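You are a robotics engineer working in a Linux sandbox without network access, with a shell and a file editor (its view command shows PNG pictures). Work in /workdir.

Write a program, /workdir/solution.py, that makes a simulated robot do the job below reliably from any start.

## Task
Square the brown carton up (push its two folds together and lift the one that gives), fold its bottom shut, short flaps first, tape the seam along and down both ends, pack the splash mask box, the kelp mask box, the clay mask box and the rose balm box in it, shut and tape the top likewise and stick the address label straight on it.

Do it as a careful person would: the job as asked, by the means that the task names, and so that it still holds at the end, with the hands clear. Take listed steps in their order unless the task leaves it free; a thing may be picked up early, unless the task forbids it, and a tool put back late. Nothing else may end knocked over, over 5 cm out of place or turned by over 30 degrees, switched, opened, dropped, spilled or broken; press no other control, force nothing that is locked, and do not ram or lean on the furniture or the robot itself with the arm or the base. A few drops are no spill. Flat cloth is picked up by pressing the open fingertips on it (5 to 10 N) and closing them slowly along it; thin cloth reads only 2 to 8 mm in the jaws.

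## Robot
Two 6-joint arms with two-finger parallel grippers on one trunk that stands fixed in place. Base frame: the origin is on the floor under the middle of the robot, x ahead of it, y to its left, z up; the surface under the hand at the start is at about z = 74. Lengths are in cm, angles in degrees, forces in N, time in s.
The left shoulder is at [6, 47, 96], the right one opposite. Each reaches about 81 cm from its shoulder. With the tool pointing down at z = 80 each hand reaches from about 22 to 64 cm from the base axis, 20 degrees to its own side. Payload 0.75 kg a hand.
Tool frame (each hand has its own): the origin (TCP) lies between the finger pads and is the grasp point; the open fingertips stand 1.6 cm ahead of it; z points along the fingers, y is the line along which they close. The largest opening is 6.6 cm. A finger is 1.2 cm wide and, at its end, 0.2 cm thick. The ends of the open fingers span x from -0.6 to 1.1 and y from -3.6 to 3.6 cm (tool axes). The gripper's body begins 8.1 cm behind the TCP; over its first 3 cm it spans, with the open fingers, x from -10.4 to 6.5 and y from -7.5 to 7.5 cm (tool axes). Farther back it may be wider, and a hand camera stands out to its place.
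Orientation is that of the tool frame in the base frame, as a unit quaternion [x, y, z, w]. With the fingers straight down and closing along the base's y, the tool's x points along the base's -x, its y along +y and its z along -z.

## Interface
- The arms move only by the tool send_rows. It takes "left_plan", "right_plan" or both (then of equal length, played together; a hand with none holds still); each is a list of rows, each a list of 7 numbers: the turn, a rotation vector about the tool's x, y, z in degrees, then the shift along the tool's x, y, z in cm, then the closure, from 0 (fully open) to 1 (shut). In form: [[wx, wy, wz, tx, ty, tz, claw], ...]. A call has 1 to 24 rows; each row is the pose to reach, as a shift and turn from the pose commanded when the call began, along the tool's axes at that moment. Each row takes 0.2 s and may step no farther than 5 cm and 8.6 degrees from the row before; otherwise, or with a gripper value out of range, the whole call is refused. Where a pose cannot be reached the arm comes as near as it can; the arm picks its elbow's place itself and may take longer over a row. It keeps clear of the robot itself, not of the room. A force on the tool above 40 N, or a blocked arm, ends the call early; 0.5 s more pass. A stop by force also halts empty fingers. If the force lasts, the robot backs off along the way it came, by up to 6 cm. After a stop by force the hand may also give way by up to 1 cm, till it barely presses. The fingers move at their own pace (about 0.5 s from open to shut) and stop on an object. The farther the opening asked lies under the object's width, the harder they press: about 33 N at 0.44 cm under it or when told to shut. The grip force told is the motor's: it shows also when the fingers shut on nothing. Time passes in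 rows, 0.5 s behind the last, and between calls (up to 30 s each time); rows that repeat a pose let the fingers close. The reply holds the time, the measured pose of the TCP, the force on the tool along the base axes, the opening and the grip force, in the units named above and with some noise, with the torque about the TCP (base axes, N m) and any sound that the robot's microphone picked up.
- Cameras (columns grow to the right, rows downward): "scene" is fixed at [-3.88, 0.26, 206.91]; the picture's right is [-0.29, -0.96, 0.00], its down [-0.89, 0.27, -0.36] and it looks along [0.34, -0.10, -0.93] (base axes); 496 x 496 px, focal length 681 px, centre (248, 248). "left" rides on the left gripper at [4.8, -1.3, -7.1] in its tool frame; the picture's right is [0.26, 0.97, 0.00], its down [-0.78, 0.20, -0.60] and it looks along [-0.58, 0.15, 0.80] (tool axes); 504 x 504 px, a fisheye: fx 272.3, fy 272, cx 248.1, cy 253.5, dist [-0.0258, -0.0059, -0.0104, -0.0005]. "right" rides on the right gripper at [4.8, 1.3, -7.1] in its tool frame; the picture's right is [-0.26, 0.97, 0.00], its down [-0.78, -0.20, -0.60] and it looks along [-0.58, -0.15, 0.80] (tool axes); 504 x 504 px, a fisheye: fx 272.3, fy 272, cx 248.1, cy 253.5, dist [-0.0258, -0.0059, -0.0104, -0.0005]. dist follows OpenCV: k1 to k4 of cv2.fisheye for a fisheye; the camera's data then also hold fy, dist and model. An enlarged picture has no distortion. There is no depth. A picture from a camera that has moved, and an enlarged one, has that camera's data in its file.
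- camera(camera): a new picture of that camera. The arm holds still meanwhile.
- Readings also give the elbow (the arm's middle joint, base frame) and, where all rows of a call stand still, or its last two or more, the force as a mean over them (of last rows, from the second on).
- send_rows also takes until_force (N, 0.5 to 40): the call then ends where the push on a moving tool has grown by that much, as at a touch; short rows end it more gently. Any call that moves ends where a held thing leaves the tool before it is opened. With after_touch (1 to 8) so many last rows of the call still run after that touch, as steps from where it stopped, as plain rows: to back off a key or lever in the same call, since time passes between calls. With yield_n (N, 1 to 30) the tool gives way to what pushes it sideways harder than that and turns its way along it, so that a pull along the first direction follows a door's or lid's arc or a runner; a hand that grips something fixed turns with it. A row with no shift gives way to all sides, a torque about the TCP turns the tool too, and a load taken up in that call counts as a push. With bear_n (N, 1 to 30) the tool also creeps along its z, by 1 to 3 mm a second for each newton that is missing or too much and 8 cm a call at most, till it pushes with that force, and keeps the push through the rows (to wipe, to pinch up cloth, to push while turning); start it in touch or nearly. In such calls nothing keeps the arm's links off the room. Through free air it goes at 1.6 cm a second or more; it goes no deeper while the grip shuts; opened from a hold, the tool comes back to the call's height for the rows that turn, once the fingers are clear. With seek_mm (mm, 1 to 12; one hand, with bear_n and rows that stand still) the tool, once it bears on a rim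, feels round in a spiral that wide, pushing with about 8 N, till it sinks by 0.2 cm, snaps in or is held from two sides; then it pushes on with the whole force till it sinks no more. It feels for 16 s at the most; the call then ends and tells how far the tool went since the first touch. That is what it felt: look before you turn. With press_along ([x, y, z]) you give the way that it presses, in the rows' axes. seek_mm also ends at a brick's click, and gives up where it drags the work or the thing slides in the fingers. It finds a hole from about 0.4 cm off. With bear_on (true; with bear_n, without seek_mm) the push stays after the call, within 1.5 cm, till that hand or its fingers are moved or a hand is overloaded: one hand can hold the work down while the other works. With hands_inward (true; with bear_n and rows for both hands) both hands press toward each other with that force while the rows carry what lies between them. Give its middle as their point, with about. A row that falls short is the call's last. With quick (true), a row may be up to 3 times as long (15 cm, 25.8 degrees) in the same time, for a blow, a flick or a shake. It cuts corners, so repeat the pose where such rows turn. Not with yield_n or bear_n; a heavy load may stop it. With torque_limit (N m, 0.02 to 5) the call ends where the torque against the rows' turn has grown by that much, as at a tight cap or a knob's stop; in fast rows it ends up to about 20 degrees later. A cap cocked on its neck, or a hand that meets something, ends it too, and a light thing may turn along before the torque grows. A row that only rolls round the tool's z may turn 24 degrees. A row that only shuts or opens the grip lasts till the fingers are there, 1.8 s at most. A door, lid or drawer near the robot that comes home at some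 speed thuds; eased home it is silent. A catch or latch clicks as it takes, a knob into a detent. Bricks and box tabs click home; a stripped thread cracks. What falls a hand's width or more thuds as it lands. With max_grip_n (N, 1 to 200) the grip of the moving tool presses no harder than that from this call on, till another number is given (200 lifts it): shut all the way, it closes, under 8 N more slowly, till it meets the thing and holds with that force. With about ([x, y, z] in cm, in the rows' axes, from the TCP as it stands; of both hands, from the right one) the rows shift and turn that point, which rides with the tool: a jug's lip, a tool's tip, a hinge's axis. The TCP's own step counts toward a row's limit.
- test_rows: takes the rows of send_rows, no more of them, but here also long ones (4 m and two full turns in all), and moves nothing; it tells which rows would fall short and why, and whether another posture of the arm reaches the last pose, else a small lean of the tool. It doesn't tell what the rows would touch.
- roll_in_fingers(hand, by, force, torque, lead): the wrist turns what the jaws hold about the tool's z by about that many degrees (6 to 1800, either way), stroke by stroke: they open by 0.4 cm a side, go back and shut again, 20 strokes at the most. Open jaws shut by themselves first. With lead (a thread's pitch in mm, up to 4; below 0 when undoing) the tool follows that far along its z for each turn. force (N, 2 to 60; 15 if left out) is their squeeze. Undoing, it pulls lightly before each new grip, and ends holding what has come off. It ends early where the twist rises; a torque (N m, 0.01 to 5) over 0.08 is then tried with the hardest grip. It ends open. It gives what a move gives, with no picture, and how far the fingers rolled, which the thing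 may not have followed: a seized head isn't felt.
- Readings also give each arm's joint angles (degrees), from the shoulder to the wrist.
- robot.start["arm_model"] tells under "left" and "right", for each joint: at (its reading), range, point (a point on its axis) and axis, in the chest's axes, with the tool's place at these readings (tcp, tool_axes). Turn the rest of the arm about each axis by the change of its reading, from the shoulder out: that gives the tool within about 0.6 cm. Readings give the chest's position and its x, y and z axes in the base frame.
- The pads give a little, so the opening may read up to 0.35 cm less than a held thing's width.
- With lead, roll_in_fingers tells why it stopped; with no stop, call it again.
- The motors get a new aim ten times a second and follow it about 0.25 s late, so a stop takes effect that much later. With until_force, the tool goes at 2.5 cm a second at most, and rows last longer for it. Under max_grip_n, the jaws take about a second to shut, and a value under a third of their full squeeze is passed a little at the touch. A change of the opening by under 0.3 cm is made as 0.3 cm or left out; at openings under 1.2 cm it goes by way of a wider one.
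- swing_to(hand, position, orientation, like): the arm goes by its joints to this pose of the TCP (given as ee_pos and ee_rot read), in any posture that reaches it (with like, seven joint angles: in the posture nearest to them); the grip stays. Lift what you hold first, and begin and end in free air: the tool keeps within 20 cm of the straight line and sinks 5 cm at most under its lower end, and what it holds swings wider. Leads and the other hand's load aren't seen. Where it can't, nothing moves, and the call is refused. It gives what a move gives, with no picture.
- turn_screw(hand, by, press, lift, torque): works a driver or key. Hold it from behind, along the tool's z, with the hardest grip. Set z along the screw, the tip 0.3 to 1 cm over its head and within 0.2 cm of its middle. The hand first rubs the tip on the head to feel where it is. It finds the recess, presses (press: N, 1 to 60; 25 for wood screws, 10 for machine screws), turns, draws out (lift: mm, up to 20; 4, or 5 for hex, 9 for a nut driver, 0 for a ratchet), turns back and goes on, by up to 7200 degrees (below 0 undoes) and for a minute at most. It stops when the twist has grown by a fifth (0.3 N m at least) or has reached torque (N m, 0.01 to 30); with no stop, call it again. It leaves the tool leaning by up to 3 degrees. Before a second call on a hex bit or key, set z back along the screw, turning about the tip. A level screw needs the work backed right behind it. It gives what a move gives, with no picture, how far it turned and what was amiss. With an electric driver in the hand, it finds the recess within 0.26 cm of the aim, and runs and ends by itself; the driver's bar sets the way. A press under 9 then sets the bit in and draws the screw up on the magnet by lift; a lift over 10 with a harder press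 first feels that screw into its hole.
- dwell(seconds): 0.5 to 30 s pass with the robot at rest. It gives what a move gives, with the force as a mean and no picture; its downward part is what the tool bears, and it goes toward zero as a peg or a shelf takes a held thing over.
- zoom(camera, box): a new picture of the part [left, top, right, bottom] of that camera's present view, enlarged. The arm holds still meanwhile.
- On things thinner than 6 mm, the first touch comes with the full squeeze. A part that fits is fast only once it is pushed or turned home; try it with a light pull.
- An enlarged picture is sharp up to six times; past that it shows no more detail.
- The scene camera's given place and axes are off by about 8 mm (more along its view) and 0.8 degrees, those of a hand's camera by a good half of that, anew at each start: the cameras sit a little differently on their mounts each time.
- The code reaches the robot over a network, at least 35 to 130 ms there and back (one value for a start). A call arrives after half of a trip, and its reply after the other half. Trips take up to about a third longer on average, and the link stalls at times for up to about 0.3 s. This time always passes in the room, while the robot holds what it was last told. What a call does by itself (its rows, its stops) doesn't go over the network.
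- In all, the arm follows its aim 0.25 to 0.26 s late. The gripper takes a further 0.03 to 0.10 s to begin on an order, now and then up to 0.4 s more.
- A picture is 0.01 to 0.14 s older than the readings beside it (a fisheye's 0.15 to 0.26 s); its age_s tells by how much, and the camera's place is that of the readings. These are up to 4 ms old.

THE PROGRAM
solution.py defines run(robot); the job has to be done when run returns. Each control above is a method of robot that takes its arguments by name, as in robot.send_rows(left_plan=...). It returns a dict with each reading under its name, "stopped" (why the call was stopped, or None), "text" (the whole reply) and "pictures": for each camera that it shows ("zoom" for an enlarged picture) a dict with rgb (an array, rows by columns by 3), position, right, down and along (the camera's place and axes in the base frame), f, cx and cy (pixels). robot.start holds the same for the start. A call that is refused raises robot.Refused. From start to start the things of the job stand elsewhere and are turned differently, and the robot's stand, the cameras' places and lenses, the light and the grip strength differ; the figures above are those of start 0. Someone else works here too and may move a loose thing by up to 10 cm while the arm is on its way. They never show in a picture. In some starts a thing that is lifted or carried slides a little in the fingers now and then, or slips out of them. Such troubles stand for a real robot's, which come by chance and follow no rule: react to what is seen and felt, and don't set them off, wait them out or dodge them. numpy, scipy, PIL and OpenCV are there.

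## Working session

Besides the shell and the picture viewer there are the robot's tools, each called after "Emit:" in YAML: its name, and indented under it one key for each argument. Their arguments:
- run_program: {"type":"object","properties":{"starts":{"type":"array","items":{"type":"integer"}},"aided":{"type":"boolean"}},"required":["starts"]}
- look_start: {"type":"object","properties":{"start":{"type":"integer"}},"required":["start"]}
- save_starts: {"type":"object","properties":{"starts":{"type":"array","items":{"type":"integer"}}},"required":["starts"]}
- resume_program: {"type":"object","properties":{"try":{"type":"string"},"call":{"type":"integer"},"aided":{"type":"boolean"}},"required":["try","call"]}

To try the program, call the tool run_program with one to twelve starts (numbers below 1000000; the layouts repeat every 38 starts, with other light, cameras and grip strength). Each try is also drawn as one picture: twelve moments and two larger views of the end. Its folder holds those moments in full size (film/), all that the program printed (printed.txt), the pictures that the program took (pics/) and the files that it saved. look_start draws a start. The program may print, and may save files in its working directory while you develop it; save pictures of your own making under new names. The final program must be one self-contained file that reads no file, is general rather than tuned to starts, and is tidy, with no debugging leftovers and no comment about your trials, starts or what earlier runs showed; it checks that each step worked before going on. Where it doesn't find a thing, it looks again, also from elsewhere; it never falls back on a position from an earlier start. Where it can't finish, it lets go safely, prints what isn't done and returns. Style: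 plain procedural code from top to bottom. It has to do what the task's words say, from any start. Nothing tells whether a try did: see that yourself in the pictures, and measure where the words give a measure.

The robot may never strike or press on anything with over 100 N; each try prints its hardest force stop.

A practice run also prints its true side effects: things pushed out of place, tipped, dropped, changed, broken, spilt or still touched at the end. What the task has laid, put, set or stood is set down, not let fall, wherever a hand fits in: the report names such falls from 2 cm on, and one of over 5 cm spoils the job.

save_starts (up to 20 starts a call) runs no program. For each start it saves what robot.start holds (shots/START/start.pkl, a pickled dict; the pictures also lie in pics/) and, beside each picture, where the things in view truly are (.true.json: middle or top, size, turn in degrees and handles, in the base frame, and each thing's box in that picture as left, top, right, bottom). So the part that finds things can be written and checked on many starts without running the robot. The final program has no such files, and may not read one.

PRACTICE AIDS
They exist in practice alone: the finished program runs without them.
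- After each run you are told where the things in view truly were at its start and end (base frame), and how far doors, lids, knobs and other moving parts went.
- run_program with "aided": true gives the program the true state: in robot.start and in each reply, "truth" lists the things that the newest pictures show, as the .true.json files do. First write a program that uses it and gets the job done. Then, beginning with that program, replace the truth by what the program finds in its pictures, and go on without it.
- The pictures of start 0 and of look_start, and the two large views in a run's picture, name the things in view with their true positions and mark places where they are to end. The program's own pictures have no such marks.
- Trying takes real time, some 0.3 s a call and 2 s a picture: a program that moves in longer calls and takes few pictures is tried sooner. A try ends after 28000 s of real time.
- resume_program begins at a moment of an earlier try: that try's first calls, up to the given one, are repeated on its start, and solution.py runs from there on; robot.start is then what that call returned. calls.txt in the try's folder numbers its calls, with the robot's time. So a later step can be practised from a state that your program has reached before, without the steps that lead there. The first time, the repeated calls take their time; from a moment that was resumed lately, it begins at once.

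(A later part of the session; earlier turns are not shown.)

```bash
cd /workdir; cat src/d_things.py src/e_boxes.py
```

```text
# ---------------------------------------------------------------- the things of the job

def placed(parts, place, axes):
    return [(shape, place + axes @ own, axes @ own_axes) for shape, own, own_axes in parts]


def rigid(*shapes):
    return [(shape, np.zeros(3), np.eye(3)) for shape in shapes]


def cuboid(length, breadth, height):
    return block((-length / 2, length / 2), (-breadth / 2, breadth / 2), (-height / 2, height / 2))


CARD, LENGTH, BREADTH, FLAP = 0.37, 22.0, 14.9, 7.55
HINGE = (5.55, 5.2)  # from the carton's middle to the creases of its long and its short flaps
WALLS = [cuboid(size + CARD, CARD, 2 * hinge) for size, hinge in zip((LENGTH, BREADTH), HINGE)]
FLAPS = [block((0.3 - size / 2, size / 2 - 0.3), (-CARD / 2, CARD / 2), (0, FLAP)) for size in (LENGTH, BREADTH)]
OPEN, SHUT = (0,) * 4, (90,) * 4


def carton_parts(corner, upper, lower):
    """Walls, upper flaps and lower flaps round the carton's middle, with x along it and z through it;
    each four begin at -y and go round by +x."""
    half, side = LENGTH / 2 * X, BREADTH / 2 * heading(corner)
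    rim = [-half - side, half - side, half + side, side - half]
    walls, flaps = [], {1: [], -1: []}
    for k in range(4):
        axes = about_z(yaw_of(rim[(k + 1) % 4] - rim[k]))
        middle = (rim[k] + rim[(k + 1) % 4] - CARD * axes[:, 1]) / 2
        walls.append((WALLS[k % 2], middle, axes))
        for end, angle in ((1, upper[k]), (-1, lower[k])):
            along = end * Z * cos(angle) + axes[:, 1] * sin(angle)
            flaps[end].append((FLAPS[k % 2], middle + end * HINGE[k % 2] * Z, tool(along, axes[:, 0])))
    return walls + flaps[1] + flaps[-1]


def lying(corner):
    """The carton on its side, with the middle of the wall that it lies on for its origin."""
    return placed(carton_parts(corner, OPEN, OPEN), BREADTH / 2 * vec(cos(corner), 0, sin(corner)) + CARD * Z,
                  np.column_stack([X, Z, -Y]))


def box_shape(size):
    return rigid(cuboid(*size)), size[2] / 2, np.arange(0, 180, 6.0 if size[0] > 10 else 9.0)


BOXES = {'splash mask box': (15, 4.7, 4.7), 'kelp mask box': (10.5, 5.5, 3.6),
         'clay mask box': (5.6, 5.6, 4.6), 'rose balm box': (7.8, 4.8, 3.2)}
LABEL = cuboid(7.6, 11.4, 0.03)
LABEL_ON_FEEDER = vec(0, -2.6, 7.5)
ROLLER, ROLLER_RADIUS = vec(11.0, -5.87, 0), 1.25
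GUN = rigid(drum(0, 0, 5.45, (-2.4, 2.4), 18), drum(0, 0, 3.9, (-2.45, 2.45), 14),
            drum(*ROLLER[:2], ROLLER_RADIUS, (-2.4, 2.4), 12),
            solid(corners((-18.65, -6), (-3.8, -1.6), (-1.2, 1.2)) + corners((-18.65, -6), (-3.3, -2.1), (-1.75, 1.75))))
# each thing's parts, how high its origin lies over the table, and the turns to try in looking for it
SHAPES = {'carton': (lying(2), 0, np.arange(-150, -29, 3.0)),
          'feeder': (rigid(block((-6, 6), (-5.6, 5.6), (0, 7.45))) + [(LABEL, LABEL_ON_FEEDER, np.eye(3))],
                     0, np.arange(-150, -29, 6.0)),
          'gun': (GUN, 2.9, np.arange(-60, 61, 4.0)),
          **{name: box_shape(size) for name, size in BOXES.items()}}
# how the things that are carried may lie after a fall
RESTS = {**{name: [box_shape(size) for size in sorted(set(permutations(sizes))) if size[0] >= size[1] and size[2] < 6]
            for name, sizes in BOXES.items()}, 'gun': [(GUN, 2.9, np.arange(-180, 180, 6.0))]}
STANCES = {'on its side': 0, 'on its flaps': HINGE[0] + FLAP, 'upright': HINGE[0] + CARD / 2}


def carton_shape(stance, corner, upper):
    if stance == 'on its side':
        return lying(corner)
    return carton_parts(corner, upper, OPEN if stance == 'on its flaps' else SHUT)


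def size_of(name):
    """A box's length, breadth and height as it lies."""
    return np.ptp(S.shape[name][0][0][0].corners, axis=0)


def standing(x, stance):
    """The carton's pose in that stance, given its x, y and yaw."""
    return vec(x[0], x[1], S.table + STANCES[stance]), about_z(x[2])


def on_table(name, x):
    """A thing's pose, given its x, y and yaw and, if it doesn't lie level on the table, its lift, pitch and roll."""
    lift, pitch, roll = [*x[3:], 0, 0, 0][:3]
    return vec(x[0], x[1], S.table + S.shape[name][1] + lift), about_z(x[2]) @ about_y(pitch) @ about_x(roll)


def perched(name):
    return len(S.spot[name]) > 3


def model_of(name):
    return lambda x: placed(S.shape[name][0], *on_table(name, x))


def note(name, x):
    level = (np.abs(x[3:]) < vec(0.6, 7, 7)[:len(x) - 3]).all()
    S.spot[name] = vec(*x[:3] if level else x)
    S.parts[name] = model_of(name)(S.spot[name])


def note_carton(x, stance, corner, upper):
    S.stance, S.corner, S.upper = stance, corner, list(upper)
    S.shape['carton'] = carton_shape(stance, corner, upper), STANCES[stance], x[2] + np.arange(-45, 46, 3.0)
    note('carton', x[:3])


def others(*names):
    return [part for name, parts in S.parts.items() if name not in names for part in parts]


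# ---------------------------------------------------------------- keeping clear

def cloud(parts):
    return np.vstack([place + shape.points @ axes.T for shape, place, axes in parts])


def gaps(points, parts):
    """How far each point is from the nearest of the parts, at the least."""
    gap = np.full(points.shape[:-1], np.inf)
    for shape, place, axes in parts:
        gap = np.minimum(gap, ((points - place) @ (axes @ shape.planes[:, :3].T) + shape.planes[:, 3]).max(-1))
    return gap


def gap_between(a, b):
    """How far two lists of parts are apart; more than 6 cm counts as 6."""
    one, other = (np.array([[*(place + axes @ shape.middle), shape.radius] for shape, place, axes in parts])
                  .reshape(-1, 4) for parts in (a, b))
    near = np.linalg.norm(one[:, None, :3] - other[:, :3], axis=2) < one[:, 3:] + other[:, 3] + 6
    a, b = list(compress(a, near.any(1))), list(compress(b, near.any(0)))
    return min(6, gaps(cloud(a), b).min(), gaps(cloud(b), a).min()) if a else 6


def off_platform(points):
    """How far the points keep from the robot's platform and from the posts of its shoulders."""
    post = np.hypot(points[:, 0] - 6, np.abs(points[:, 1]) - 47) - 10.5
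    return min(np.maximum(points[:, 0] - 17.7, points[:, 2] - 83.6).min(), np.maximum(post, points[:, 2] - 101).min())


def clearance(parts, around):
    """How far the parts keep from those around them, the table and the robot's platform."""
    points = cloud(parts)
    return min(gap_between(parts, around), points[:, 2].min() - S.table, off_platform(points))


def limb(hand, pose):
    """The hand at this pose, with its forearm and with what it holds."""
    return hand_parts(pose, width(hand)) + placed(S.load[hand], *pose) + links(hand, inverse(hand, pose))[1:]


def raised(q, by):
    return q + by * vec(0, -1, 0.3, 0, 0, 0)


def travel(hand, pose):
    """Takes a hand to a pose by the joints, as high as it must to keep clear of everything."""
    other = OTHER[hand]
    around = others() + limb(other, S.aim[other]) + links(other, joints(other))
    start, goal = inverse(hand, S.aim[hand]), inverse(hand, pose)
    room = [clearance(limb(hand, forward(hand, q)), around) for q in (start, goal)]
    needed = min(2.8, *room) - 0.3
    ways = [[]] + [way for by in (10, 22, 35) for way in (
        [raised(start, by)], [raised(goal, by)], [raised(start, by), raised(goal, by)])]
    ways.append([raised(start, 30), AWAY, raised(goal, 30)])
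    above = [inverse(hand, shifted(end, 8 * Z)) for end in (S.aim[hand], pose)]
    exits = [[inverse(hand, shifted(S.aim[hand], 4 * heading(yaw) + up * Z)) for up in (1, 10)] for yaw in range(0, 360, 90)]
    ways += [above[:1] + way + above[1:] for way in ways] + [first + way for first in exits for way in ways[:4]]
    for least, way in product((needed, min(needed, 0.8), min(needed, 0.2)) if room[1] > -0.5 else (), ways):
        if all(clearance(limb(hand, p), around) > least for p in joint_path(hand, way + [goal])):
            swing({hand: way + [goal]})
            return
    raise Failed(f'the {hand} hand has no free way')


def park(*hands):
    for hand in hands:
        travel(hand, forward(hand, AWAY))


# ---------------------------------------------------------------- finding things

ZONES = [vec(48, y, TABLE) for y in (20, -20, -58)]
FOUND = 0.42  # the support that a thing has where it truly is, at the least


def watching(hand, target, back, height, side=0):
    """A pose from which the hand's camera sees the target, from about its shoulder's side."""
    toward = heading(yaw_of(shoulder(hand) - target) + side)
    return looking(hand, target + back * toward + height * Z, target, toward)


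def look_round(middle, radius, sides):
    """Pictures of a part of the table from the scene camera and from the nearer hand."""
    park(*HANDS)
    views, hand = [overview(middle, radius + 6)], 'left' if middle[1] > 0 else 'right'
    grip(hand, 0)
    for side in sides:
        poses = [watching(hand, middle, back, 42, side) for back in range(12, 40, 3)]
        travel(hand, next((pose for pose in poses if leeway(hand, [pose]) > 1), poses[-1]))
        dwell(0.5)
        views.append(picture(hand))
    park(hand)
    return middle, radius, views


def find(name, zones, shapes, least=FOUND, count=6):
    """Searches zones of the table, each a middle, a radius and pictures, for a thing in one of the shapes."""
    model, around, results = model_of(name), others(name, 'others'), [(least, None, S.shape[name])]
    views = [view for zone in zones for view in zone[2]]
    for shape, (middle, radius, pictures) in product(shapes, zones):
        S.shape[name] = shape
        for guess in search(model, middle, radius, shape[2], pictures[:3 if count > 6 else 2], count):
            x, support = fit(model, guess, (0.5, 0.5, 4, 0.7, 7, 7)[:len(guess)], views, around, (1, 0.2))
            points = cloud(model(x))
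            inner = points if len(x) == 3 else (points + points.mean(0)) / 2
            if np.mean(gaps(inner, around) < 0.3) < 0.1 and points[:, 2].min() > S.table - 0.8:
                results.append((support, x, shape))
    support, x, S.shape[name] = max(results, key=lambda result: result[0])
    log('find', name, x, '%.2f' % support, 'next', ['%.2f' % r[0] for r in sorted(results[1:], key=lambda r: -r[0]) if x is None or norm(r[1][:2] - x[:2]) > 3][:1], 'cpu %d' % time.process_time()) #dev
    if x is not None:
        note(name, x)
    return x is not None


def fallen(name, tilts, levels):
    """A thing's shapes after a fall: with these pitches and rolls, and its lowest point at these levels."""
    tilts = [(pitch, roll + flip) for pitch, roll in tilts for flip in ((0, 180) if name == 'gun' else (0,))]
    return [(parts, height, [(yaw, level - height - (cloud(parts) @ (about_y(pitch) @ about_x(roll))[2]).min(), pitch, roll)
                             for yaw, level, (pitch, roll) in product(yaws, levels, tilts)])
            for parts, height, yaws in RESTS[name]]


def seek(name):
    """Looks for a thing near where it was, also on top of others or leaning on them; then all over the
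    table from other sides."""
    shapes = fallen(name, [(0, 0)], [0.1]) if name in RESTS else [S.shape[name]]
    if name in S.spot:
        middle = vec(*S.spot[name][:2], S.table)
        zone = look_round(middle, 16, (0, -60, 60))
        if find(name, [zone], shapes, 0.56 if name in RESTS else FOUND, 16 if name == 'gun' else 6):
            return
        tops = {round((cloud([part])[:, 2].max() - S.table) / 1.8) * 1.8
                for part in others(name) if gaps(middle + Z * np.arange(25)[:, None], [part]).min() < 8}
        tilts = [tilt for tilt in product(range(-36, 37, 18), repeat=2) if np.abs(tilt).sum() < 40]
        if name in RESTS and find(name, [(middle, 12, zone[2])], fallen(name, tilts, {0, *tops}), FOUND, 40):
            return
    if not find(name, [look_round(middle, 24, (0, 80, -80)) for middle in ZONES], shapes, FOUND, 16 if name == 'gun' else 6):
        raise Failed(f'the {name} is not to be seen')


def measure(name, views):
    """Measures a thing anew. False if it isn't in its place."""
    x, support = fit(model_of(name), S.spot[name], (0.7, 0.7, 4, 0.4, 4, 4)[:len(S.spot[name])], views,
                     others(name, 'others'))
    if support > FOUND:
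        note(name, x)
    return support > FOUND


def confirm(name, views):
    """Measures a thing anew. False if it had gone from its place and had to be sought."""
    if measure(name, views):
        return True
    seek(name)
    if name in BOXES and perched(name):
        raise Failed(f'the {name} does not lie flat on the table')
    return False


def glance(target, radius, *hands):
    dwell(0.5)
    return [overview(target, radius)] + [picture(hand) for hand in hands]


def other_things():
    """Hulls round the landmarks that belong to none of the job's things."""
    points = S.landmarks[(np.abs(S.landmarks - vec(60, 0, S.table + 16)) < vec(40, 90, 15.5)).all(1)]
    points = points[gaps(points, others()) > 2]
    group = connected_components(np.linalg.norm(points - points[:, None], axis=2) < 7, False)[1]
    rim = np.array(corners((-1.5, 1.5), (-1.5, 1.5), (1.5,)))
    tops = [(points[group == k][:, None] + rim).reshape(-1, 3) for k in np.flatnonzero(np.bincount(group) > 3)]
    hulls = [np.vstack([top, top * vec(1, 1, 0) + S.table * Z]) for top in tops]
    return rigid(*(solid(hull[ConvexHull(hull).vertices]) for hull in hulls))


def survey():
    """Finds the job's things, the table's height and near edge, and what else stands about."""
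    views = calibrate()
    zones = [look_round(middle, 24, (-50, 50)) for middle in ZONES]
    for name in SHAPES:
        if not find(name, zones[1:] if name == 'gun' else zones[:2], [SHAPES[name]]):
            seek(name)
    fresh = [view for zone in zones for view in zone[2]]
    S.table += np.median([fit(model_of(name), (*S.spot[name][:3], 0), (0.1, 0.1, 0.5, 0.3), views + fresh,
                              others(name))[0][3] for name in SHAPES])
    for name in SHAPES:
        confirm(name, fresh)
    note_carton(S.spot['carton'], 'on its side', 2, OPEN)
    rim = block((0, 0.01), (-65, 10), (-0.01, 0))
    S.near = max((fit(lambda x: [(rim, vec(x[0], 0, S.table), about_z(x[1]))], (x, 0), (0.6, 1),
                      views + fresh, others(), (1, 0.2)) for x in np.arange(20, 37, 1.5)),
                 key=lambda result: result[1])[0][0]
    points = cloud(others())
    S.span = points[:, 1].min(), points[:, 1].max() + 4
    S.parts['others'] = other_things()


# ---------------------------------------------------------------- moving the boxes

def workable(hand, pose, around, opening=6.4):
    """Whether the hand can come down to this pose."""
    return slack(hand, pose) > 0.8 and leeway(hand, [shifted(pose, 7 * Z), pose]) > 0.8 \
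        and all(clearance(hand_parts(shifted(pose, up * Z), opening), around) > 0.2 for up in (0, 7, 3.5))


def holds(hand, size):
    return abs(width(hand) - size + 0.15) < 0.6


def box_grips(name, tilts=(0, 15, 30, 42)):
    """Ways to hold a box, each a hand and its pose in the box's frame, the handiest first."""
    length, breadth, height = size_of(name)
    ways = [(hand, by_tip((height / 2 - dip) * Z, about_z(yaw) @ about_y(tilt) @ tool(-Z, X)))
            for dip in (2.2, 1.5) for tilt in sorted({*tilts, *(-vec(*tilts))}, key=abs)
            for yaw in range(0, 360, 90 if length == breadth else 180) for hand in HANDS]
    return [(hand, hold) for hand, hold in ways if (name, hand, *hold[1].flat) not in S.barred]


def picking_pose(name, x, hand, hold, around):
    """The hand's pose on a box that stands at x, rolled if need be: the box then follows the jaws."""
    tip, (_, breadth, height) = hold[0] + hold[1] @ TIP, size_of(name)
    dip, pivot = height / 2 - tip[2], np.cross(Z, hold[1][:, 1])
    for roll in (0, 8, -8, 16, -16, 24, -24):
        if breadth + dip * abs(sin(roll)) < 6.15 and dip - breadth / 2 * abs(sin(roll)) > 0.7:
            own = by_tip(tip - dip * sin(roll) / 2 * hold[1][:, 1], turn(roll * pivot) @ hold[1])
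            pose = attach(on_table(name, x), own)
            if workable(hand, pose, around):
                return pose
    return None


def approach(name, hand, pose):
    """Brings the hand near a pose on a thing and measures the thing from there. Returns the pose,
    corrected, or None if the thing has been moved."""
    seen = on_table(name, S.spot[name])
    travel(hand, shifted(pose, 7 * Z))
    if confirm(name, glance(seen[0], 20, hand)) and norm(S.spot[name][:2] - seen[0][:2]) < 1.5:
        return attach(on_table(name, S.spot[name]), attach(invert(seen), pose))
    return None


def pick(name, hand, hold):
    """Takes a box up. False if it had moved or was missed."""
    park(OTHER[hand])
    grip(hand, 0)
    pose = approach(name, hand, picking_pose(name, S.spot[name], hand, hold, others(name)))
    if not pose:
        return False
    reached = move({hand: shifted(pose, 4 * tool(pose[1][:, 1], Z)[:, 0])})
    settle(hand)
    if not (reached and move({hand: pose}, step=1.2)):
        S.barred.add((name, hand, *hold[1].flat))
    elif lag(hand)[2] > -0.9:
        settle(hand)
        grip(hand, 1)
        if holds(hand, size_of(name)[1]):
            S.hold[hand], S.load[hand], S.carrying[hand] = hold, placed(S.shape[name][0], *invert(hold)), name
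            del S.parts[name]
            shift(hand, 7 * Z, step=2.5)
            return True
    status(hand, 'missed') #dev
    grip(hand, 0)
    shift(hand, 7 * Z)
    return False


def let_go(hand, claw=0):
    S.load[hand], S.point[hand] = [], TIP
    S.carrying.pop(hand, None)
    grip(hand, claw)


def set_down(name, hand, x):
    """Stands the held box on the table at x, y and yaw."""
    pose = attach(on_table(name, x), S.hold[hand])
    travel(hand, shifted(pose, 7 * Z))
    go({hand: shifted(pose, 2.5 * Z)})
    move({hand: shifted(pose, -0.2 * Z)}, step=0.8)
    let_go(hand)
    note(name, x)
    shift(hand, 7 * Z)
    confirm(name, glance(pose[0], 18, hand))


def free_spots(name, keep_out):
    """Where a box could stand, the best first: roomy, near a hand and near where it is."""
    grid = np.stack(np.meshgrid(np.arange(S.near - 10, 76, 0.5), np.arange(S.span[0] - 10, S.span[1] + 10, 0.5),
                                S.table + vec(0.5, size_of(name)[2], LABEL_ON_FEEDER[2]), indexing='ij'), -1)
    spots = np.array(list(product(np.arange(S.near + 2, 64, 1.5), np.arange(*S.span, 1.5), range(0, 360, 30))))
    base = np.array(corners(*(np.linspace(-size / 2, size / 2, 2 + int(size / 2)) for size in size_of(name)[:2]), [0]))
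    points = np.einsum('nij,pj->npi', turn(spots[:, 2:] * Z), base)[..., :2] + spots[:, None, :2]
    cell = np.round((points - grid[0, 0, 0, :2]) * 2).astype(int)
    free, roomy = (gaps(grid[:, :, :levels], [part for part in parts if cloud([part])[:, 2].min() < S.table + 8])
                   .min(2)[cell[..., 0], cell[..., 1]].min(1) for parts, levels in ((keep_out, 2), (others(name), 3)))
    far = np.min([np.linalg.norm(spots[:, :2] - shoulder(hand)[:2], axis=1) for hand in HANDS], axis=0)
    cost = np.maximum(far - 52, 0) - 3 * np.minimum(roomy, 4.5) - np.minimum(free, 4) \
        + 0.2 * np.linalg.norm(spots[:, :2] - S.spot[name][:2], axis=1)
    keep = (free > 1.2) & (roomy > 1.2) & (points[..., 0].min(1) > S.near - 0.5) & (points[..., 1].max(1) < S.span[1])
    return spots[keep][np.argsort(cost[keep])]


def grips_at(name, x):
    around = others(name)
    return [way for way in box_grips(name) if picking_pose(name, x, *way, around)]


def shift_box(name, keep_out, suits=None):
    """Tries to move a box to a free spot that suits. False if there is none that it can be taken to."""
    around, ways = others(name), grips_at(name, S.spot[name])
    for x in free_spots(name, keep_out)[:1500] if ways else ():
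        way = next((way for way in ways if workable(way[0], attach(on_table(name, x), way[1]), around)), None)
        if way and (not suits or suits(name, x)):
            log('shift', name, way[0], S.spot[name], x, 'lasting' if suits else '') #dev
            if pick(name, *way):
                set_down(name, way[0], x)
            return True
    return False


def hand_over(name):
    """Tries to move a box that only the left hand reaches to where the right one can take it."""
    return {way[0] for way in grips_at(name, S.spot[name])} == {'left'} \
        and shift_box(name, [], lambda name, x: x[1] < 12 and sum(way[0] == 'right' for way in grips_at(name, x)) > 2)


def dragging_pose(name, hand, x, along, side):
    """The shut fingertips on top of a thing, so far along it, from the shoulder's side; either finger may be uppermost."""
    top = on_table(name, x)[0] + along * heading(x[2]) + (S.shape[name][1] + 0.2) * Z
    return leaning(hand, top, jaws(heading(yaw_of(top - shoulder(hand))) * sin(30) - cos(30) * Z, side * Z), 1.5)


def drag(name, grips, weight=0):
    """Tries to draw a thing that can't be picked up to where there are grips on it. False if there is no way."""
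    start, around = S.spot[name], others(name)
    ends = (size_of(name)[0] / 2 - 1.8) * vec(0, 1, -1) if name in BOXES else [0]
    yaws = sorted(range(40, 321, 20), key=lambda yaw: abs(yaw - 180))
    for touch, distance, yaw, hand in product(product(ends, (1, -1)), (5, 8, 11, 15, 20, 26), yaws, HANDS):
        spots = [np.r_[start[:3] + distance * share * heading(yaw), start[3:]] for share in np.linspace(0, 1, 5)]
        if all(workable(hand, dragging_pose(name, hand, x, *touch), around, 0) for x in spots[::2]) \
                and all(gap_between([part for x in spots[1:] for part in model_of(name)(x)], parts)
                        > min(0.8, gap_between(S.parts[name], parts)) for own, parts in S.parts.items() if own != name) \
                and spots[-1][0] > S.near + 2 and all(grips(x) for x in spots[3:]):
            log('drag', name, hand, start, spots[-1]) #dev
            park(OTHER[hand])
            grip(hand, 0)
            pose = approach(name, hand, dragging_pose(name, hand, start, *touch))
            if pose:
                down = -(3 + 2.5 * weight) * Z
                grip(hand, 1)
                go({hand: shifted(pose, 1.2 * Z)})
                move({hand: pose}, step=0.5, hold=2, pushes={hand: down})
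                move({hand: dragging_pose(name, hand, spots[-1], *touch)}, step=1, hold=1,
                     pushes={hand: down + 1.5 * weight * heading(yaw)})
                status(hand, 'dragged') #dev
                ease(hand)
                shift(hand, 7 * Z)
                note(name, spots[-1])
                grip(hand, 0)
                confirm(name, glance(on_table(name, spots[-1])[0], 18, hand))
            return True
    return False


def drag_box(name):
    return drag(name, lambda x: grips_at(name, x))
```

```bash
cd /workdir; cat src/j_pack.py src/l_plan.py
```

```text
# ---------------------------------------------------------------- packing

FLOOR = 2 * CARD
THICK = [block((-size / 2, size / 2), (-5, CARD / 2), heights)
         for size, heights in [(LENGTH, (-5.55, 5.55)), (BREADTH, (-5.2, 5.2))] * 2
         + [(LENGTH, (0, FLAP)), (BREADTH, (0, FLAP))] * 2]  # the walls and upper flaps, thickened outward
# each box's place across the carton, the box under it and its roll on the way in
PLACES = {'splash mask box': (4.7, None, 20), 'kelp mask box': (-3.4, None, -16),
          'clay mask box': (3.95, 'splash mask box', 0), 'rose balm box': (-2.85, 'kelp mask box', 0)}


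def slots(name):
    """Places for a box: along and across the carton, the height it stands at, its turn and its roll.
    Two go side by side on the floor, the others across them in the middle, where the short flaps
    don't sweep."""
    n, under, roll = PLACES[name]
    if under:
        return [(0, S.row * n, FLOOR + size_of(under)[2], 90, 0)]
    return [(u, S.row * n, FLOOR, 0, S.row * roll) for u in (0, 1.5, -1.5)]


def packing_way(frame, name, hand, slot, hold):
    """The hand's poses from over the carton down to the slot; a rolled box lands on its inner edge."""
    u, n, level, yaw, roll = slot
    edge = size_of(name) / 2 * vec(0, np.sign(roll), 1)
    box = vec(u, n, level + 0.1 + abs(roll) / 50 - STANCES['upright'] + edge[2]) - edge + turn(roll * X) @ edge
    last = attach(frame, attach((box, turn(roll * X) @ about_z(yaw)), hold))
    tip = last[0] + last[1] @ TIP + 4.5 * frame[1] @ turn(roll * X) @ Z
    return [leaning(hand, tip + up * Z, last[1], 1) for up in (15.5 - level, 8 - level / 2, 0)] + [last]


def packing_room(carton, name, way, hold):
    """The room that the hand, opened a little, has to the long sides and to the packed boxes, along
    which it may slide, and to the short flaps, on which it would land; and the room of the held box."""
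    shell = [(shape, *part[1:]) for shape, part in zip(THICK, carton)]
    boxes = [part for other in S.packed for part in S.parts[other]]
    hand = [part for pose in way for part in hand_parts(pose, size_of(name)[1] + 0.5)]
    held = [part for pose in way for part in placed(S.shape[name][0], *attach(pose, invert(hold)))]
    return vec(gap_between(hand, shell[::2]) + 0.5, gap_between(hand, boxes) + 0.5, gap_between(hand, shell[1::2]) / 2 - 0.5,
               min(gap_between(held, shell), gap_between(held[:-1], boxes)))


def packings(frame, carton, name, spare):
    """The ways to get a box in, each a hand, its hold and a slot; the best first."""
    results = []
    for hand, hold in box_grips(name, (0, 8, 16, 24)):
        ways = [(slot, packing_way(frame, name, hand, slot, hold)) for slot in slots(name)]
        rooms = [(np.minimum(packing_room(carton, name, way, hold), 0.3), slot) for slot, way in ways
                 if slack(hand, way[-1]) > spare and leeway(hand, way) > 0.5]
        scores = [(room @ vec(1, 0.4, 1, 1) - 0.1 * abs(slot[0]), slot) for room, slot in rooms
                  if room.min() > -0.5 and room[2] > -0.25]
        if scores:
            results.append((max(scores)[0] - 0.001 * len(results), hand, hold, max(scores)[1]))
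    return [result[1:] for result in sorted(results, key=lambda result: -result[0])]


def packing_choice(name, x, around):
    """The best way to pack a box that stands at x: its spot, turned by half a turn or not, and a packing."""
    return next(((spot, *option) for option in S.packings[name] for spot in (x, x + 180 * Z)
                 if picking_pose(name, spot, *option[:2], around)), None)


def packable(name, x):
    """Whether the box could be packed from x, once the carton stands open and the earlier boxes are in."""
    earlier = list(BOXES)[:list(BOXES).index(name)]
    return bool(packing_choice(name, x, others('carton', name, *earlier) + S.open_carton))


def put_in(name, hand, slot):
    """Sets the held box into its slot."""
    frame = carton_frame()
    way = packing_way(frame, name, hand, slot, S.hold[hand])
    travel(hand, way[0])
    go({hand: way[1:3]}, step=2)
    move({hand: way[3]}, step=0.8, hold=2)
    status(hand, 'in') #dev
    if lag(hand)[2] < -2:
        S.barred.add((name, hand, *S.hold[hand][1].flat))
        move({hand: way[2::-1]}, step=1.5)
        raise Failed(f'the {name} does not go in')
    let_go(hand, 1 - (size_of(name)[1] + 0.55) / 6.6)
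    move({hand: way[2::-1]}, step=1.5)
    S.shape[name] = S.shape[name][0], slot[2] + size_of(name)[2] / 2, None
    note(name, vec(*(frame[0] + frame[1] @ vec(*slot[:2], 0))[:2], S.spot['carton'][2] + slot[3]))
    S.packed.append(name)
    x, support = fit(model_of(name), S.spot[name], (1, 1, 5), see_carton(flaps=(0, 2)), others(name))
    log('packed', name, vec(*slot), 'expected', S.spot[name], 'seen', x, '%.2f' % support, truth().get(name, {}).get('centre')) #dev
    if support > 0.3:
        note(name, x)


def pack(name):
    """Packs a box; one that stands badly for that is first moved to a better spot, or the carton away from it."""
    for _ in range(8):
        if name in S.packed:
            return
        S.open_carton = S.parts['carton']
        S.packings[name] = packings(carton_frame(), S.open_carton, name, 0.6)
        best = packing_choice(name, S.spot[name], others(name))
        log('pack', name, len(S.packings[name]), best and (best[1], vec(*best[3]))) #dev
        if best:
            note(name, best[0])
            if pick(name, *best[1:3]):
                put_in(name, best[1], best[3])
        elif not (shift_box(name, S.open_carton, packable) or hand_over(name) or drag_box(name)):
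            away = S.spot['carton'] - S.spot[name][:3]
            if norm(away[:2]) > 27:
                break
            slide_carton(S.spot['carton'] + 3.5 * heading(yaw_of(away)))
    if name not in S.packed:
        raise Failed(f'the {name} could not be packed')


def pack_boxes():
    """Opens the carton wide where both hands reach into it and packs the boxes."""
    if max(S.upper[0], S.upper[2]) > -15:
        slide_carton(S.packing - SPIN)
    spread_flaps(S.packing)
    for name in BOXES:
        pack(name)
    for name in BOXES:
        S.parts[name] = []


# ---------------------------------------------------------------- planning the room

def needs(ways, cartons):
    """The room that is left, by the arms' limits and the things that must stay, when the hands go
    these ways, each with its opening, and the carton takes up these parts; and the space that it takes."""
    room = min([6] + [leeway(hand, way) for hand, _, way in ways])
    space = cartons + [part for _, opening, way in ways for pose in way for part in hand_parts(pose, opening)]
    if room > 0 and space:
        as_read = [part for hand, opening, way in ways for pose in way
                   for part in hand_parts(forward(hand, inverse(hand, pose) - S.zero[hand]), opening)]
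        room = min(room, gap_between(space, others('carton', *(set(BOXES) - set(S.stuck)))),
                   off_platform(cloud(cartons + as_read)) + 0.4)
    return room, space


def stood(x, stance, upper=OPEN):
    return placed(carton_shape(stance, 90, upper), *standing(x, stance))


def turning_needs(x):
    steps = overturning_way(x)
    steps = [apart(steps[0], 3), *steps[::2], apart(steps[-1], 3)]
    rolling = [part for roll in (30, 60, 120, 150) for part in placed(
        carton_parts(90, SHUT, OPEN), vec(*x[:2], S.table + 24), about_z(x[2]) @ about_y(-roll))]
    return needs([(hand, 6.6, [poses[hand] for poses in steps]) for hand in HANDS], stood(x, 'upright') + rolling)


def squaring_needs(x):
    frame = standing(x, 'on its side')
    left = [fold_pose(frame, 'left', corner, 0, *off) for corner, *off in ((0, 2, 9), (0, 2), (86,), (86, 2, 1.5), (86, 12, 18))]
    right = [fold_pose(frame, 'right', *step) for step in ((2, HOOK, 2, 9), (0, HOOK, 2), (45, FORK), (90, FORK), (134, FORK))]
    ways = [('left', 0, left), ('right', FORK, right)]
    cartons = placed(lying(2), *frame)
    if hardest_squeeze(frame) < 15.5:
        return -1, []
    if needs(ways, cartons)[0] > 0:
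        way, frames = standing_way(frame, 90, standing(S.taping - SPIN, 'on its flaps'))
        ways.append(('left', 4.6, way))
        cartons += [part for pose in frames[::2] for part in placed(carton_parts(90, OPEN, OPEN), *pose)]
    return needs(ways, cartons)


def dragging_needs(start, end):
    """The flat carton is first slid and then turned."""
    legs = [(a, b) for a, b in zip((start, vec(*end[:2], start[2])), (vec(*end[:2], start[2]), end)) if norm(b - a) > 1]
    return needs([(hand, 6.6, way) for leg in legs for hand, way in dragging_ways(*leg).items()],
                 [part for leg in legs for x in on_the_way(*leg)[1:] for part in model_of('carton')(x)])


def squaring_spot():
    """The nearest spot to drag the flat carton to, from which the hands can square it and stand it up."""
    here = S.spot['carton']
    spots = [vec(x, y, here[2] + turned) for x in np.arange(S.near + 8, 56, 2.0) for y in np.arange(-20, 8, 2.0)
             for turned in (0, 12, -12, 24, -24, 36, -36)]
    spots.sort(key=lambda x: norm(x[:2] - here[:2]) + abs(x[2] - here[2]))
    for least, x in product((1.1, 0.6, 0.3), spots):
        if squaring_needs(x)[0] > least and dragging_needs(here, x)[0] > least - 0.6:
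            return x
    raise Failed('there is no place to square the carton up')


def plan():
    """Chooses where the carton is taped, turned over and packed; the space for all that is kept free."""
    S.home = S.spot['gun']
    if not gun_grip(S.home):
        raise Failed('the tape gun is out of reach')
    S.taping = vec(max(40, S.near + 10.5), -10.5, -34)
    spots = [vec(x, y, yaw) for x in np.arange(max(38, S.near + 7), 45, 1.5) for y in range(-12, -1, 2)
             for yaw in (0, 5, -5)]
    S.turning = max(spots, key=lambda x: min(2.5, turning_needs(x)[0]) - 0.02 * norm(x - vec(41, -6, 0)))
    spots = [vec(max(37, S.near + 8.5), y, -27) for y in range(-2, -11, -1)]
    S.packing = max(spots, key=lambda x: min(2, needs([], stood(x, 'upright') + stood(x - SPIN, 'upright'))[0]))
    S.open_carton = stood(S.packing, 'upright', (-42, 0, -42, 0))
    S.open_carton += [part for off in corners((-1, 1), (-1.2, 1.2), [0]) for part in placed(S.open_carton[4:8], vec(*off), np.eye(3))]
    stops = [S.taping - SPIN, S.taping + SPIN, S.turning, S.packing - SPIN, S.packing, S.taping]
    S.later = turning_needs(S.turning)[1] + hand_parts(gun_grip(S.home), 6.6) \
        + [part for leg in zip(stops, stops[1:]) for x in on_the_way(*leg) for part in stood(x, 'upright')[:4]] \
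        + [part for along, lean in ((WALL_WAY + 4, -5), (-WALL_WAY, 48), (-WALL_WAY - 5, 24))
           for part in placed(GUN, *gun_frame(standing(S.taping, 'upright'), vec(along, 0, -1), lean))]
    choices = []
    for S.row in (1, -1):
        S.packings = {name: packings(standing(S.packing, 'upright'), S.open_carton, name, 2) for name in BOXES}
        hands = [len({option[0] for option in options}) for options in S.packings.values()]
        choices.append((min(hands), sum(hands) + sum(packable(name, S.spot[name]) for name in BOXES), S.row, S.packings))
    S.row, S.packings = max(choices, key=lambda choice: choice[:3])[2:]
    log('plan F', S.turning, '%.1f' % turning_needs(S.turning)[0], 'P', S.packing, 'row', S.row, [''.join(sorted({o[0][0] for o in v})) for v in S.packings.values()]) #dev


def make_room(needed, later):
    """Moves the boxes out of the space that is needed now. Where it can be done they go to spots
    that aren't needed later either and from which they can be packed. Returns those left in the way."""
    handed = []
    for _ in range(16):
        loose = [name for name in BOXES if name not in S.packed]
        in_way = [name for name in loose if gap_between(S.parts[name], needed) < 0.5]
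        astray = in_way + [name for name in loose if name not in in_way
                           and (gap_between(S.parts[name], later) < 0.5 or not packable(name, S.spot[name]))]
        if any(shift_box(name, needed + later, packable) for name in astray) \
                or any(drag_box(name) for name in astray if not grips_at(name, S.spot[name])):
            continue
        handed.append(next((name for name in astray + loose * bool(in_way) if name not in handed and hand_over(name)), None))
        if handed[-1]:
            shift_box(handed[-1], needed + later, lambda name, x: x[1] < -20 and packable(name, x))
        elif not any(shift_box(name, keep_out) for keep_out in (needed + later, needed) for name in in_way):
            break
    return [name for name in in_way if gap_between(S.parts[name], needed) < 0.25]


# ---------------------------------------------------------------- the job

def square_carton():
    """Drags the flat carton to where both hands reach it, clears the space round it and squares it up."""
    for _ in range(14):
        here = S.spot['carton']
        if abs(S.corner - 90) < 10:
            return
        room, space = squaring_needs(here)
        log('squaring room %.1f' % room) #dev
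        if room > 0.25 or S.corner > 8:
            S.stuck = make_room(space, S.later)
            if not S.stuck:
                lift_fold()
        else:
            x = squaring_spot()
            log('squaring spot', here, x) #dev
            S.stuck = make_room(dragging_needs(here, x)[1], squaring_needs(x)[1] + S.later)
            if not S.stuck:
                drag_carton(vec(*x[:2], here[2]) if norm(x[:2] - here[:2]) > 3 else x)
    raise Failed('the carton does not stay square')


def shut_bottom():
    if S.stance == 'on its side':
        stand_carton(S.taping - SPIN)
    if make_room(S.later, []):
        raise Failed('there is no room to work')
    fold_flaps(S.taping)


def free_hands():
    """Lifts both hands clear and puts down what they still hold."""
    dwell(1)
    for hand, name in list(S.carrying.items()):
        if width(hand) < 1:
            S.spot[name] = attach(pose_of(hand), invert(S.hold[hand]))[0] * vec(1, 1, 0)
            let_go(hand, 0.75)
    for hand in HANDS:
        if hand not in S.carrying and width(hand) < 1:
            grip(hand, 0.75)
        move({hand: shifted(pose_of(hand), 8 * Z)}, step=2, pushes={hand: 0 * Z})
        settle(hand)
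    for hand, name in list(S.carrying.items()):
        park(OTHER[hand])
        if name == 'gun':
            return_gun()
        else:
            set_down(name, hand, S.spot[name])
    park(*HANDS)


def recover():
    """After a mishap: frees the hands, looks at the carton, seeks what has fallen and takes a box
    that has fallen onto something down."""
    free_hands()
    if not hasattr(S, 'packings'):
        return
    see_carton(flaps=() if S.stance in ('on its side', *S.taped) else range(4))
    for name in RESTS:
        if name not in S.parts:
            seek(name)
    for name in [name for name in BOXES if name not in S.packed]:
        S.packings[name] = packings(standing(S.packing, 'upright'), S.open_carton, name, 2)
        for _ in range(3):
            if perched(name) and not shift_box(name, S.later + S.parts['carton'], packable):
                shift_box(name, S.parts['carton'])
        if perched(name):
            raise Failed(f'the {name} has fallen where the fingers cannot take it')


STEPS = [('find the things', survey), ('plan the room', plan), ('square the carton up', square_carton),
         ('fold its bottom shut', shut_bottom), ('tape the bottom', tape_seam), ('turn the carton over', turn_over),
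         ('pack the boxes', pack_boxes), ('fold the top shut', lambda: fold_flaps(S.packing)),
         ('tape the top', tape_seam), ('stick the label on', stick_label)]


def attempt(step):
    """Does a step; after a mishap it recovers and tries again."""
    failures = 0
    for tries in range(12):
        try:
            if tries:
                recover()
            step()
            return True
        except (Failed, S.robot.Refused) as trouble:
            print(f'Trouble: {trouble}.')
            log('TROUBLE', trouble, S.reply['t']); status('left'); status('right') #dev
            failures += not isinstance(trouble, Slipped)
            if failures == 4:
                break
    try:
        free_hands()
    except (Failed, S.robot.Refused) as trouble:
        print(f'Trouble in freeing the hands: {trouble}.')
    return False


def run(robot):
    begin(robot)
    return finish(0) #dev
def finish(first, last=99): #dev
    for k, (text, step) in enumerate(STEPS):
        if not first <= k <= last: continue #dev
        log('==', k, text, S.reply['t'], 'cpu %d' % time.process_time()) #dev
        if not attempt(step):
            print('Not done: ' + ', '.join(text for text, _ in STEPS[k:]) + '.')
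            return
        save(f's{k}') #dev
    park(*HANDS)
    print('The carton is packed, taped and labelled.')
```

```bash
cd /workdir; cat dev/g.sh; grep -n "def where" -A22 dev/dev.py; grep -n "where\|gun fit\|heard\|TROUBLE\|== [48]\|drooped\|right_finger\|strip" runs/130_start138/log.txt | cut -c1-200 | head -120
```

```text
#!/bin/bash
# g.sh RUN FROM_REGEX N : log lines from the first match
cd /workdir; sed 's/np.float64//g; s/  */ /g; s/\[ /[/g; s/ \]/]/g; s/\(rip \?\)\{2,\}/rip+/g' runs/$1/log.txt | awk -v p="$2" '$0~p{f=1} f' | head -${3:-60} | cut -c1-${4:-190}
52:def where(tag='',cams=('scene','right','left')):
53-    t={}
54-    for c in cams:
55-        t.update(truth((c,)))
56-        if 'red tape gun' in t and 'brown carton inside top' in t: break
57-    if 'brown carton inside top' in t: k=t['brown carton inside top'];S.true_frame=vec(*k['centre'][:2],74+STANCES[S.stance]),about_z(carton_frame()[1][0,0]*0+S.spot['carton'][2]+wrap(k['yaw']-S.spot['carton'][2],180))
58-    if 'red tape gun' not in t: return log(tag,'no truth')
59-    c,M=true_gun(t['red tape gun']);F=getattr(S,'true_frame',carton_frame());r=F[1].T@(c+M@ROLLER-F[0]);G=F[1].T@M;f=carton_frame()
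60-    log(tag,r.round(1),'L%.0f'%np.degrees(np.arctan2(G[0,0],-G[2,0])),'ax',np.degrees(G[::2,2]).round(),'mine',(f[1].T@(attach(held_gun(),(ROLLER,np.eye(3)))[0]-f[0])).round(1),'F',(f[1].T@vec(*S.reply['right_contact_force'])).round(),'w',width('right'),S.heard[-8:]);S.heard=''
80:== 4 tape the bottom 618.2 cpu 63
84:TROUBLE the gun slipped out of the fingers 642.9
92:drooped 29 t721.5 r tip[ 43.6  -47.54  84.38] lag[0.12 0.44 0.37] r[ 0.   0.2 -0.4] push[0. 0. 2.] F[ 0.5  0.4 -6. ] w2.18 q[ -3.   7. 125.   5.  34. 165.] 
96:  gun fit [-0.23  3.31 -1.54  0.28 -0.07  0.49] 0.63
101:  gun fit [-0.59 -0.1   1.14  0.15 -0.01  0.03] 0.66
113:  ! 820.4 {'heard': 'snap'}
115:heard 4 4 ripripripripripripripripripripripripripsnap
119:strip [0.05 0.36] 0.52
208:== 8 tape the top 1657.4 cpu 117
218:drooped 29 t1730.8 r tip[ 44.3  -47.1   84.45] lag[ 0.12 -0.21  0.52] r[-0.2  0.5  0.4] push[0. 0. 2.] F[ 0.1  0.2 -5.6] w2.18 q[ -2.   8. 123.   4.  35. 167.] 
222:  gun fit [-0.39  2.84 -0.4   0.31  0.07  0.59] 0.62
227:  gun fit [-1.8  -1.09  1.86  0.17  0.06 -0.1 ] 0.66
239:  ! 1829.0 {'heard': 'snap'}
241:heard 4 4 ripripripripripripripripripripripripripripsnap
245:strip [-0.01  0.14] 0.55
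```

```bash
cd /workdir; sed -n 100,119p runs/130_start138/log.txt | sed 's/  */ /g; s/\[ /[/g; s/ \]/]/g' | cut -c1-170; echo; sed -n 226,245p runs/130_start138/log.txt | sed 's/  */ /g; s/\[ /[/g; s/ \]/]/g' | cut -c1-170; ls runs | tail -40 | tr '\n' ' '
```

```text
13.4 4.3 -5 r0 [13.9 0.3 4.7] L-3 ax [-2. 0.] mine [13.2 -0.1 4.4] F [-2. -3. -6.] w 2.18 
 gun fit [-0.59 -0.1 1.14 0.15 -0.01 0.03] 0.66
12.4 0.7 -5 r1 [12.2 0.5 0.8] L-1 ax [-1. -0.] mine [10.6 0.3 0.7] F [5. 3. -4.] w 2.28 rip
11.2 4.3 -5 r1 [12.1 -0.1 4.3] L1 ax [3. 0.] mine [10.1 -0.1 4.2] F [4. -0. -7.] w 2.33 riprip
10.0 8.8 -5 r1 [9.8 -0.1 8.9] L-4 ax [1. 1.] mine [9.7 -0.1 8.5] F [2. 5. -3.] w 2.18 ipriprip
9.0 6.8 -5 r1 [8.7 -0.2 7.2] L-4 ax [-0. 0.] mine [8.6 -0.2 6.8] F [2. 3. 4.] w 2.18 ipriprip
9.0 6.8 -5 r0 [8.5 -0.2 7.2] L-4 ax [0. 0.] mine [8.6 -0.2 6.8] F [1. 1. 2.] w 2.18 ipriprip
-2.0 6.8 -5 r4 [-3.1 -0.2 7.2] L-4 ax [-0. 1.] mine [-3.1 -0.1 6.8] F [2. 3. 3.] w 2.18 ipriprip
-11.3 6.8 44 r4 [-12.4 -0.7 6.4] L46 ax [-1. 0.] mine [-12.1 -0.1 6.2] F [2. -3. -5.] w 2.18 ipriprip
-13.0 7.0 54 r0 [-13. -0.5 7.3] L57 ax [-1. -0.] mine [-12.9 0.1 7.1] F [3. -2. -5.] w 2.18 ipriprip
-13.5 4.1 80 r0 [-13.6 -0.5 4.1] L83 ax [-1. -1.] mine [-13.3 0.2 4.3] F [4. -3. -4.] w 2.18 ipriprip
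-12.4 4.1 80 r1 [-13.1 -3.3 2.2] L78 ax [-13. -5.] mine [-11.5 0.2 4.4] F [-8. 2. -6.] w 2.28 ipriprip
-11.5 1.4 80 r0 [-13.2 -5.3 -0.8] L75 ax [-21. -8.] mine [-10.6 0.1 2.] F [-3. -1. -3.] w 2.35 ipriprip
 ! 820.4 {'heard': 'snap'}
-19.4 12.0 24 r0 [-20.5 -0.6 11.6] L24 ax [-0. 0.] mine [-19.2 -0.2 11.7] F [3. -4. -7.] w 2.23 pripsnap
heard 4 4 ripripripripripripripripripripripripripsnap
confirm 860.9 gun True [51.92 -43.37 8.22] d [0.29 -0.34 -1.21] 0.69
see 877.6 [39.53 -9.59 -35.66] corner 90.2 [90. 90. 90. 90.] 0.45
 true 877.6 C[35.1, -15.7, 87.1]y-35t90 fbf=90 kbf=90 kw=90 lbf=91 lw=90 rbf=91 rw=90
strip [0.05 0.36] 0.52

13.4 4.3 -5 r0 [14. -0.2 5.1] L-3 ax [4. 1.] mine [13.2 -0.2 4.9] F [-2. -3. -5.] w 2.18 
 gun fit [-1.8 -1.09 1.86 0.17 0.06 -0.1] 0.66
12.4 0.7 -5 r1 [12.4 0.4 1.3] L-2 ax [3. -0.] mine [11. 0.4 1.1] F [6. 3. -3.] w 2.28 rip
11.2 4.3 -5 r2 [12.4 -0.5 4.6] L-1 ax [4. 1.] mine [10.8 -0.1 4.3] F [6. -0. -6.] w 2.3 ipriprip
10.0 8.8 -5 r1 [10.7 -0.2 9.2] L-2 ax [5. 0.] mine [9.9 -0. 8.8] F [2. 3. -3.] w 2.21 ipriprip
9.0 6.8 -5 r0 [8.9 -0.7 7.2] L-4 ax [5. 1.] mine [8.8 -0.4 6.7] F [2. 3. 1.] w 2.18 ipriprip
9.0 6.8 -5 r0 [8.9 -0.4 7.1] L-4 ax [2. 1.] mine [8.7 -0.3 6.7] F [3. 2. 1.] w 2.18 ipriprip
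-2.0 6.8 -5 r4 [-2.9 -0.6 7.2] L-5 ax [4. 1.] mine [-2.7 -0.2 6.6] F [1. 2. 1.] w 2.18 ipriprip
-11.3 6.8 44 r4 [-12.6 -0.3 6.] L44 ax [1. -0.] mine [-11.7 -0. 6.3] F [2. -2. -4.] w 2.18 ipriprip
-13.0 7.0 54 r0 [-13.2 0. 6.9] L55 ax [2. 0.] mine [-12.3 0.5 7.5] F [2. -2. -4.] w 2.16 ipriprip
-13.5 4.1 74 r0 [-13.4 0.1 3.3] L75 ax [1. -0.] mine [-12.8 0.3 4.2] F [3. -2. -3.] w 2.16 ipriprip
-12.4 4.1 74 r1 [-12.7 -0.4 2.1] L72 ax [-1. -2.] mine [-11.4 0.1 4.4] F [-7. 2. -5.] w 2.23 ipriprip
-11.4 1.4 68 r1 [-13. -3. -1.4] L62 ax [-15. -8.] mine [-10.4 -0.1 1.7] F [-7. 2. -5.] w 2.35 ipriprip
 ! 1829.0 {'heard': 'snap'}
-19.4 12.0 24 r0 [-20.8 -2.5 11.4] L22 ax [-9. 3.] mine [-18.5 -0.3 11.6] F [-0. 0. -6.] w 2.11 pripsnap
heard 4 4 ripripripripripripripripripripripripripripsnap
confirm 1868.1 gun True [51.95 -43.05 2.45] d [0.32 -0.02 -6.99] 0.72
see 1884.4 [39.69 -10.15 -33.47] corner 90.4 [90. 90. 90. 90.] 0.46
 true 1884.4 C[35.6, -16.5, 79.7]y147t90 ftf=90 ktf=90 kw=90 ltf=90 lw=90 rtf=90 rw=90
strip [-0.01 0.14] 0.55
115_start19 115_start2 115_start22 115_start5 115_start7 116_start17 117_start2 118_start2 119_start17 120_start7 121_start17 122_start17 123_start114 123_start117 123_start122 123_start125 123_start126 123_start128 123_start129 123_start130 123_start132 123_start134 124_start132 125_start132 126_start132 127_start132 128_start132 129_start132 130_start114 130_start117 130_start135 130_start137 130_start138 130_start139 130_start140 130_start141 130_start143 130_start144 130_start145 130_start146 
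```

```bash
cd /workdir; grep -n "def roll_on_wall" -A62 dev/src_ctx17a/i_tape.py | cut -c1-170; for r in runs/130_start*; do echo -n "$r grip "; grep -A1 "^drooped" $r/log.txt | grep -v drooped | grep -v "^--" | awk '{printf "%s ", $1}'; echo; done
```

```text
203:def roll_on_wall(frame, end, heights, lean):
204-    """Presses the roller on the far (1) or near (-1) wall and rolls it through these heights, harder
205-    if no tape runs off. Returns where along the carton it went (the gun gives in the grip) and the push."""
206-    x = end * WALL_WAY
207-    for push in -end * vec(4, 5.5, 7):
208-        roll(frame, (x + 0.7 * end, heights[0], lean, 0, 0), *[(x, heights[0], lean, push, 0)] * 2)
209-        pressed = x - end * np.clip(end * lag('right') @ frame[1][:, 0], 0, 1.2)
210-        if roll(frame, *((pressed, z, lean, push, 0) for z in heights)):
211-            return pressed, push
212-        roll(frame, (x + end, heights[-1], lean, 0, 0))
213-        see_gun()
214-    raise Failed('the tape does not stick to the end of the carton')
215-
216-
217-def lay_tape(frame):
218-    """One strip up the far end, along the seam and down the near end, where it is cut."""
219-    S.side, S.heard, way = 0, '', frame
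220-    roll(way, (WALL_WAY + 4, 0.7, -5, 0, 0))
221-    settle('right')
222-    x, push = roll_on_wall(way, 1, (0.7, 2.2, 4), -5)
223-    roll(way, (x, 5.5, -5, push, 0), (x, 6.8, -5, -3, 0), (12.4, 8.8, -5, 0, 0), (10, 8.8, -5, 0, 0))
224-    for _ in range(2):  # the top's height is felt with the roller
225-        roll(way, (9, TOP_WAY, -5, -1, 7))
226-        way = shifted(way, -np.clip(lag('right')[2], -0.6, 0.6) * Z)
227-    first = roll(way, *((x, TOP_WAY, -5, -2, 7) for x in (7.5, 5, 2, -2)))
228-    ease('left')
229-    shift('left', 5 * Z - 3 * frame[1][:, 0])
230-    grip('left', 1)
231-    move({'left': [steadying_pose(frame, 8), steadying_pose(frame, 1.5)]})
232-    move({'left': steadying_pose(frame)}, step=0.5, hold=2, pushes={'left': -14 * Z})
233-    second = roll(way, (-4.5, TOP_WAY, 0, -1, 7), (-7, TOP_WAY, 10, -1, 6), (-9, TOP_WAY, 25, -1, 5),
234-                  (-10.5, TOP_WAY, 40, -1, 4.5), (-11.3, TOP_WAY, 44, -2, 2))
235-    roll(way, (-13, 7, 54, -1, 0))
236-    for x in (-13.5, -14.2, -14.9, -15.6):
237-        roll(way, (x, 4.9, 68, -1, 0))
238-        if lag('right')[2] > -0.6:
239-            break
240-    x, push = roll_on_wall(way, -1, (4.9, 3.6, 2.4), 68)
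241-    whole = min(first, second) >= 2 and 'snap' not in S.heard
242-    roll(way, (x, 1.4, 68, push, 0), *((x, 1.4, lean, 2.5, 0) for lean in (50, 36, 24)),
243-         (-WALL_WAY - 3, 1.4, 24, 0, 0), (-WALL_WAY - 7, 3, 24, 0, 0), (-WALL_WAY - 7, 12, 24, 0, 0))
244-    ease('left')
245-    shift('left', 8 * Z)
246-    log('heard', first, second, S.heard) #dev
247-    if not whole:
248-        raise Failed('the tape broke on its way')
249-
250-
251-STRIP = block((-10, 10), (-2.4, 2.4), (TOP - 0.02, TOP))
252-
253-
254-def tape_seam():
255-    """Holds the long flaps shut, tapes them, puts the gun back and looks at the strip."""
256-    if S.stance not in S.taped:
257-        slide_carton(S.taping)
258-        fetch_gun()
259-        frame = carton_frame()
260-        travel('right', attach(gun_frame(frame, vec(END + 8, 0, TOP + 4), -10), S.hold['right']))
261-        grip('left', 0)
262-        travel('left', holding_pose(frame, 8))
263-        hold_flaps(frame)
264-        note_carton(S.spot['carton'], S.stance, S.corner, SHUT)
265-        see_gun()
runs/130_start114 grip 23.2 24.0 24.3 23.9 24.0 
runs/130_start117 grip 21.7 
runs/130_start135 grip 24.1 24.7 
runs/130_start137 grip 29.9 
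runs/130_start138 grip 23.4 22.8 
runs/130_start139 grip 30.7 30.8 
runs/130_start140 grip 26.2 26.4 26.8 
runs/130_start141 grip 33.5 32.8 32.7 
runs/130_start143 grip 30.8 30.4 30.1 
runs/130_start144 grip 32.7 32.2 
runs/130_start145 grip 33.4 32.7 32.4 
runs/130_start146 grip 19.8 20.0 20.0 20.0 
```

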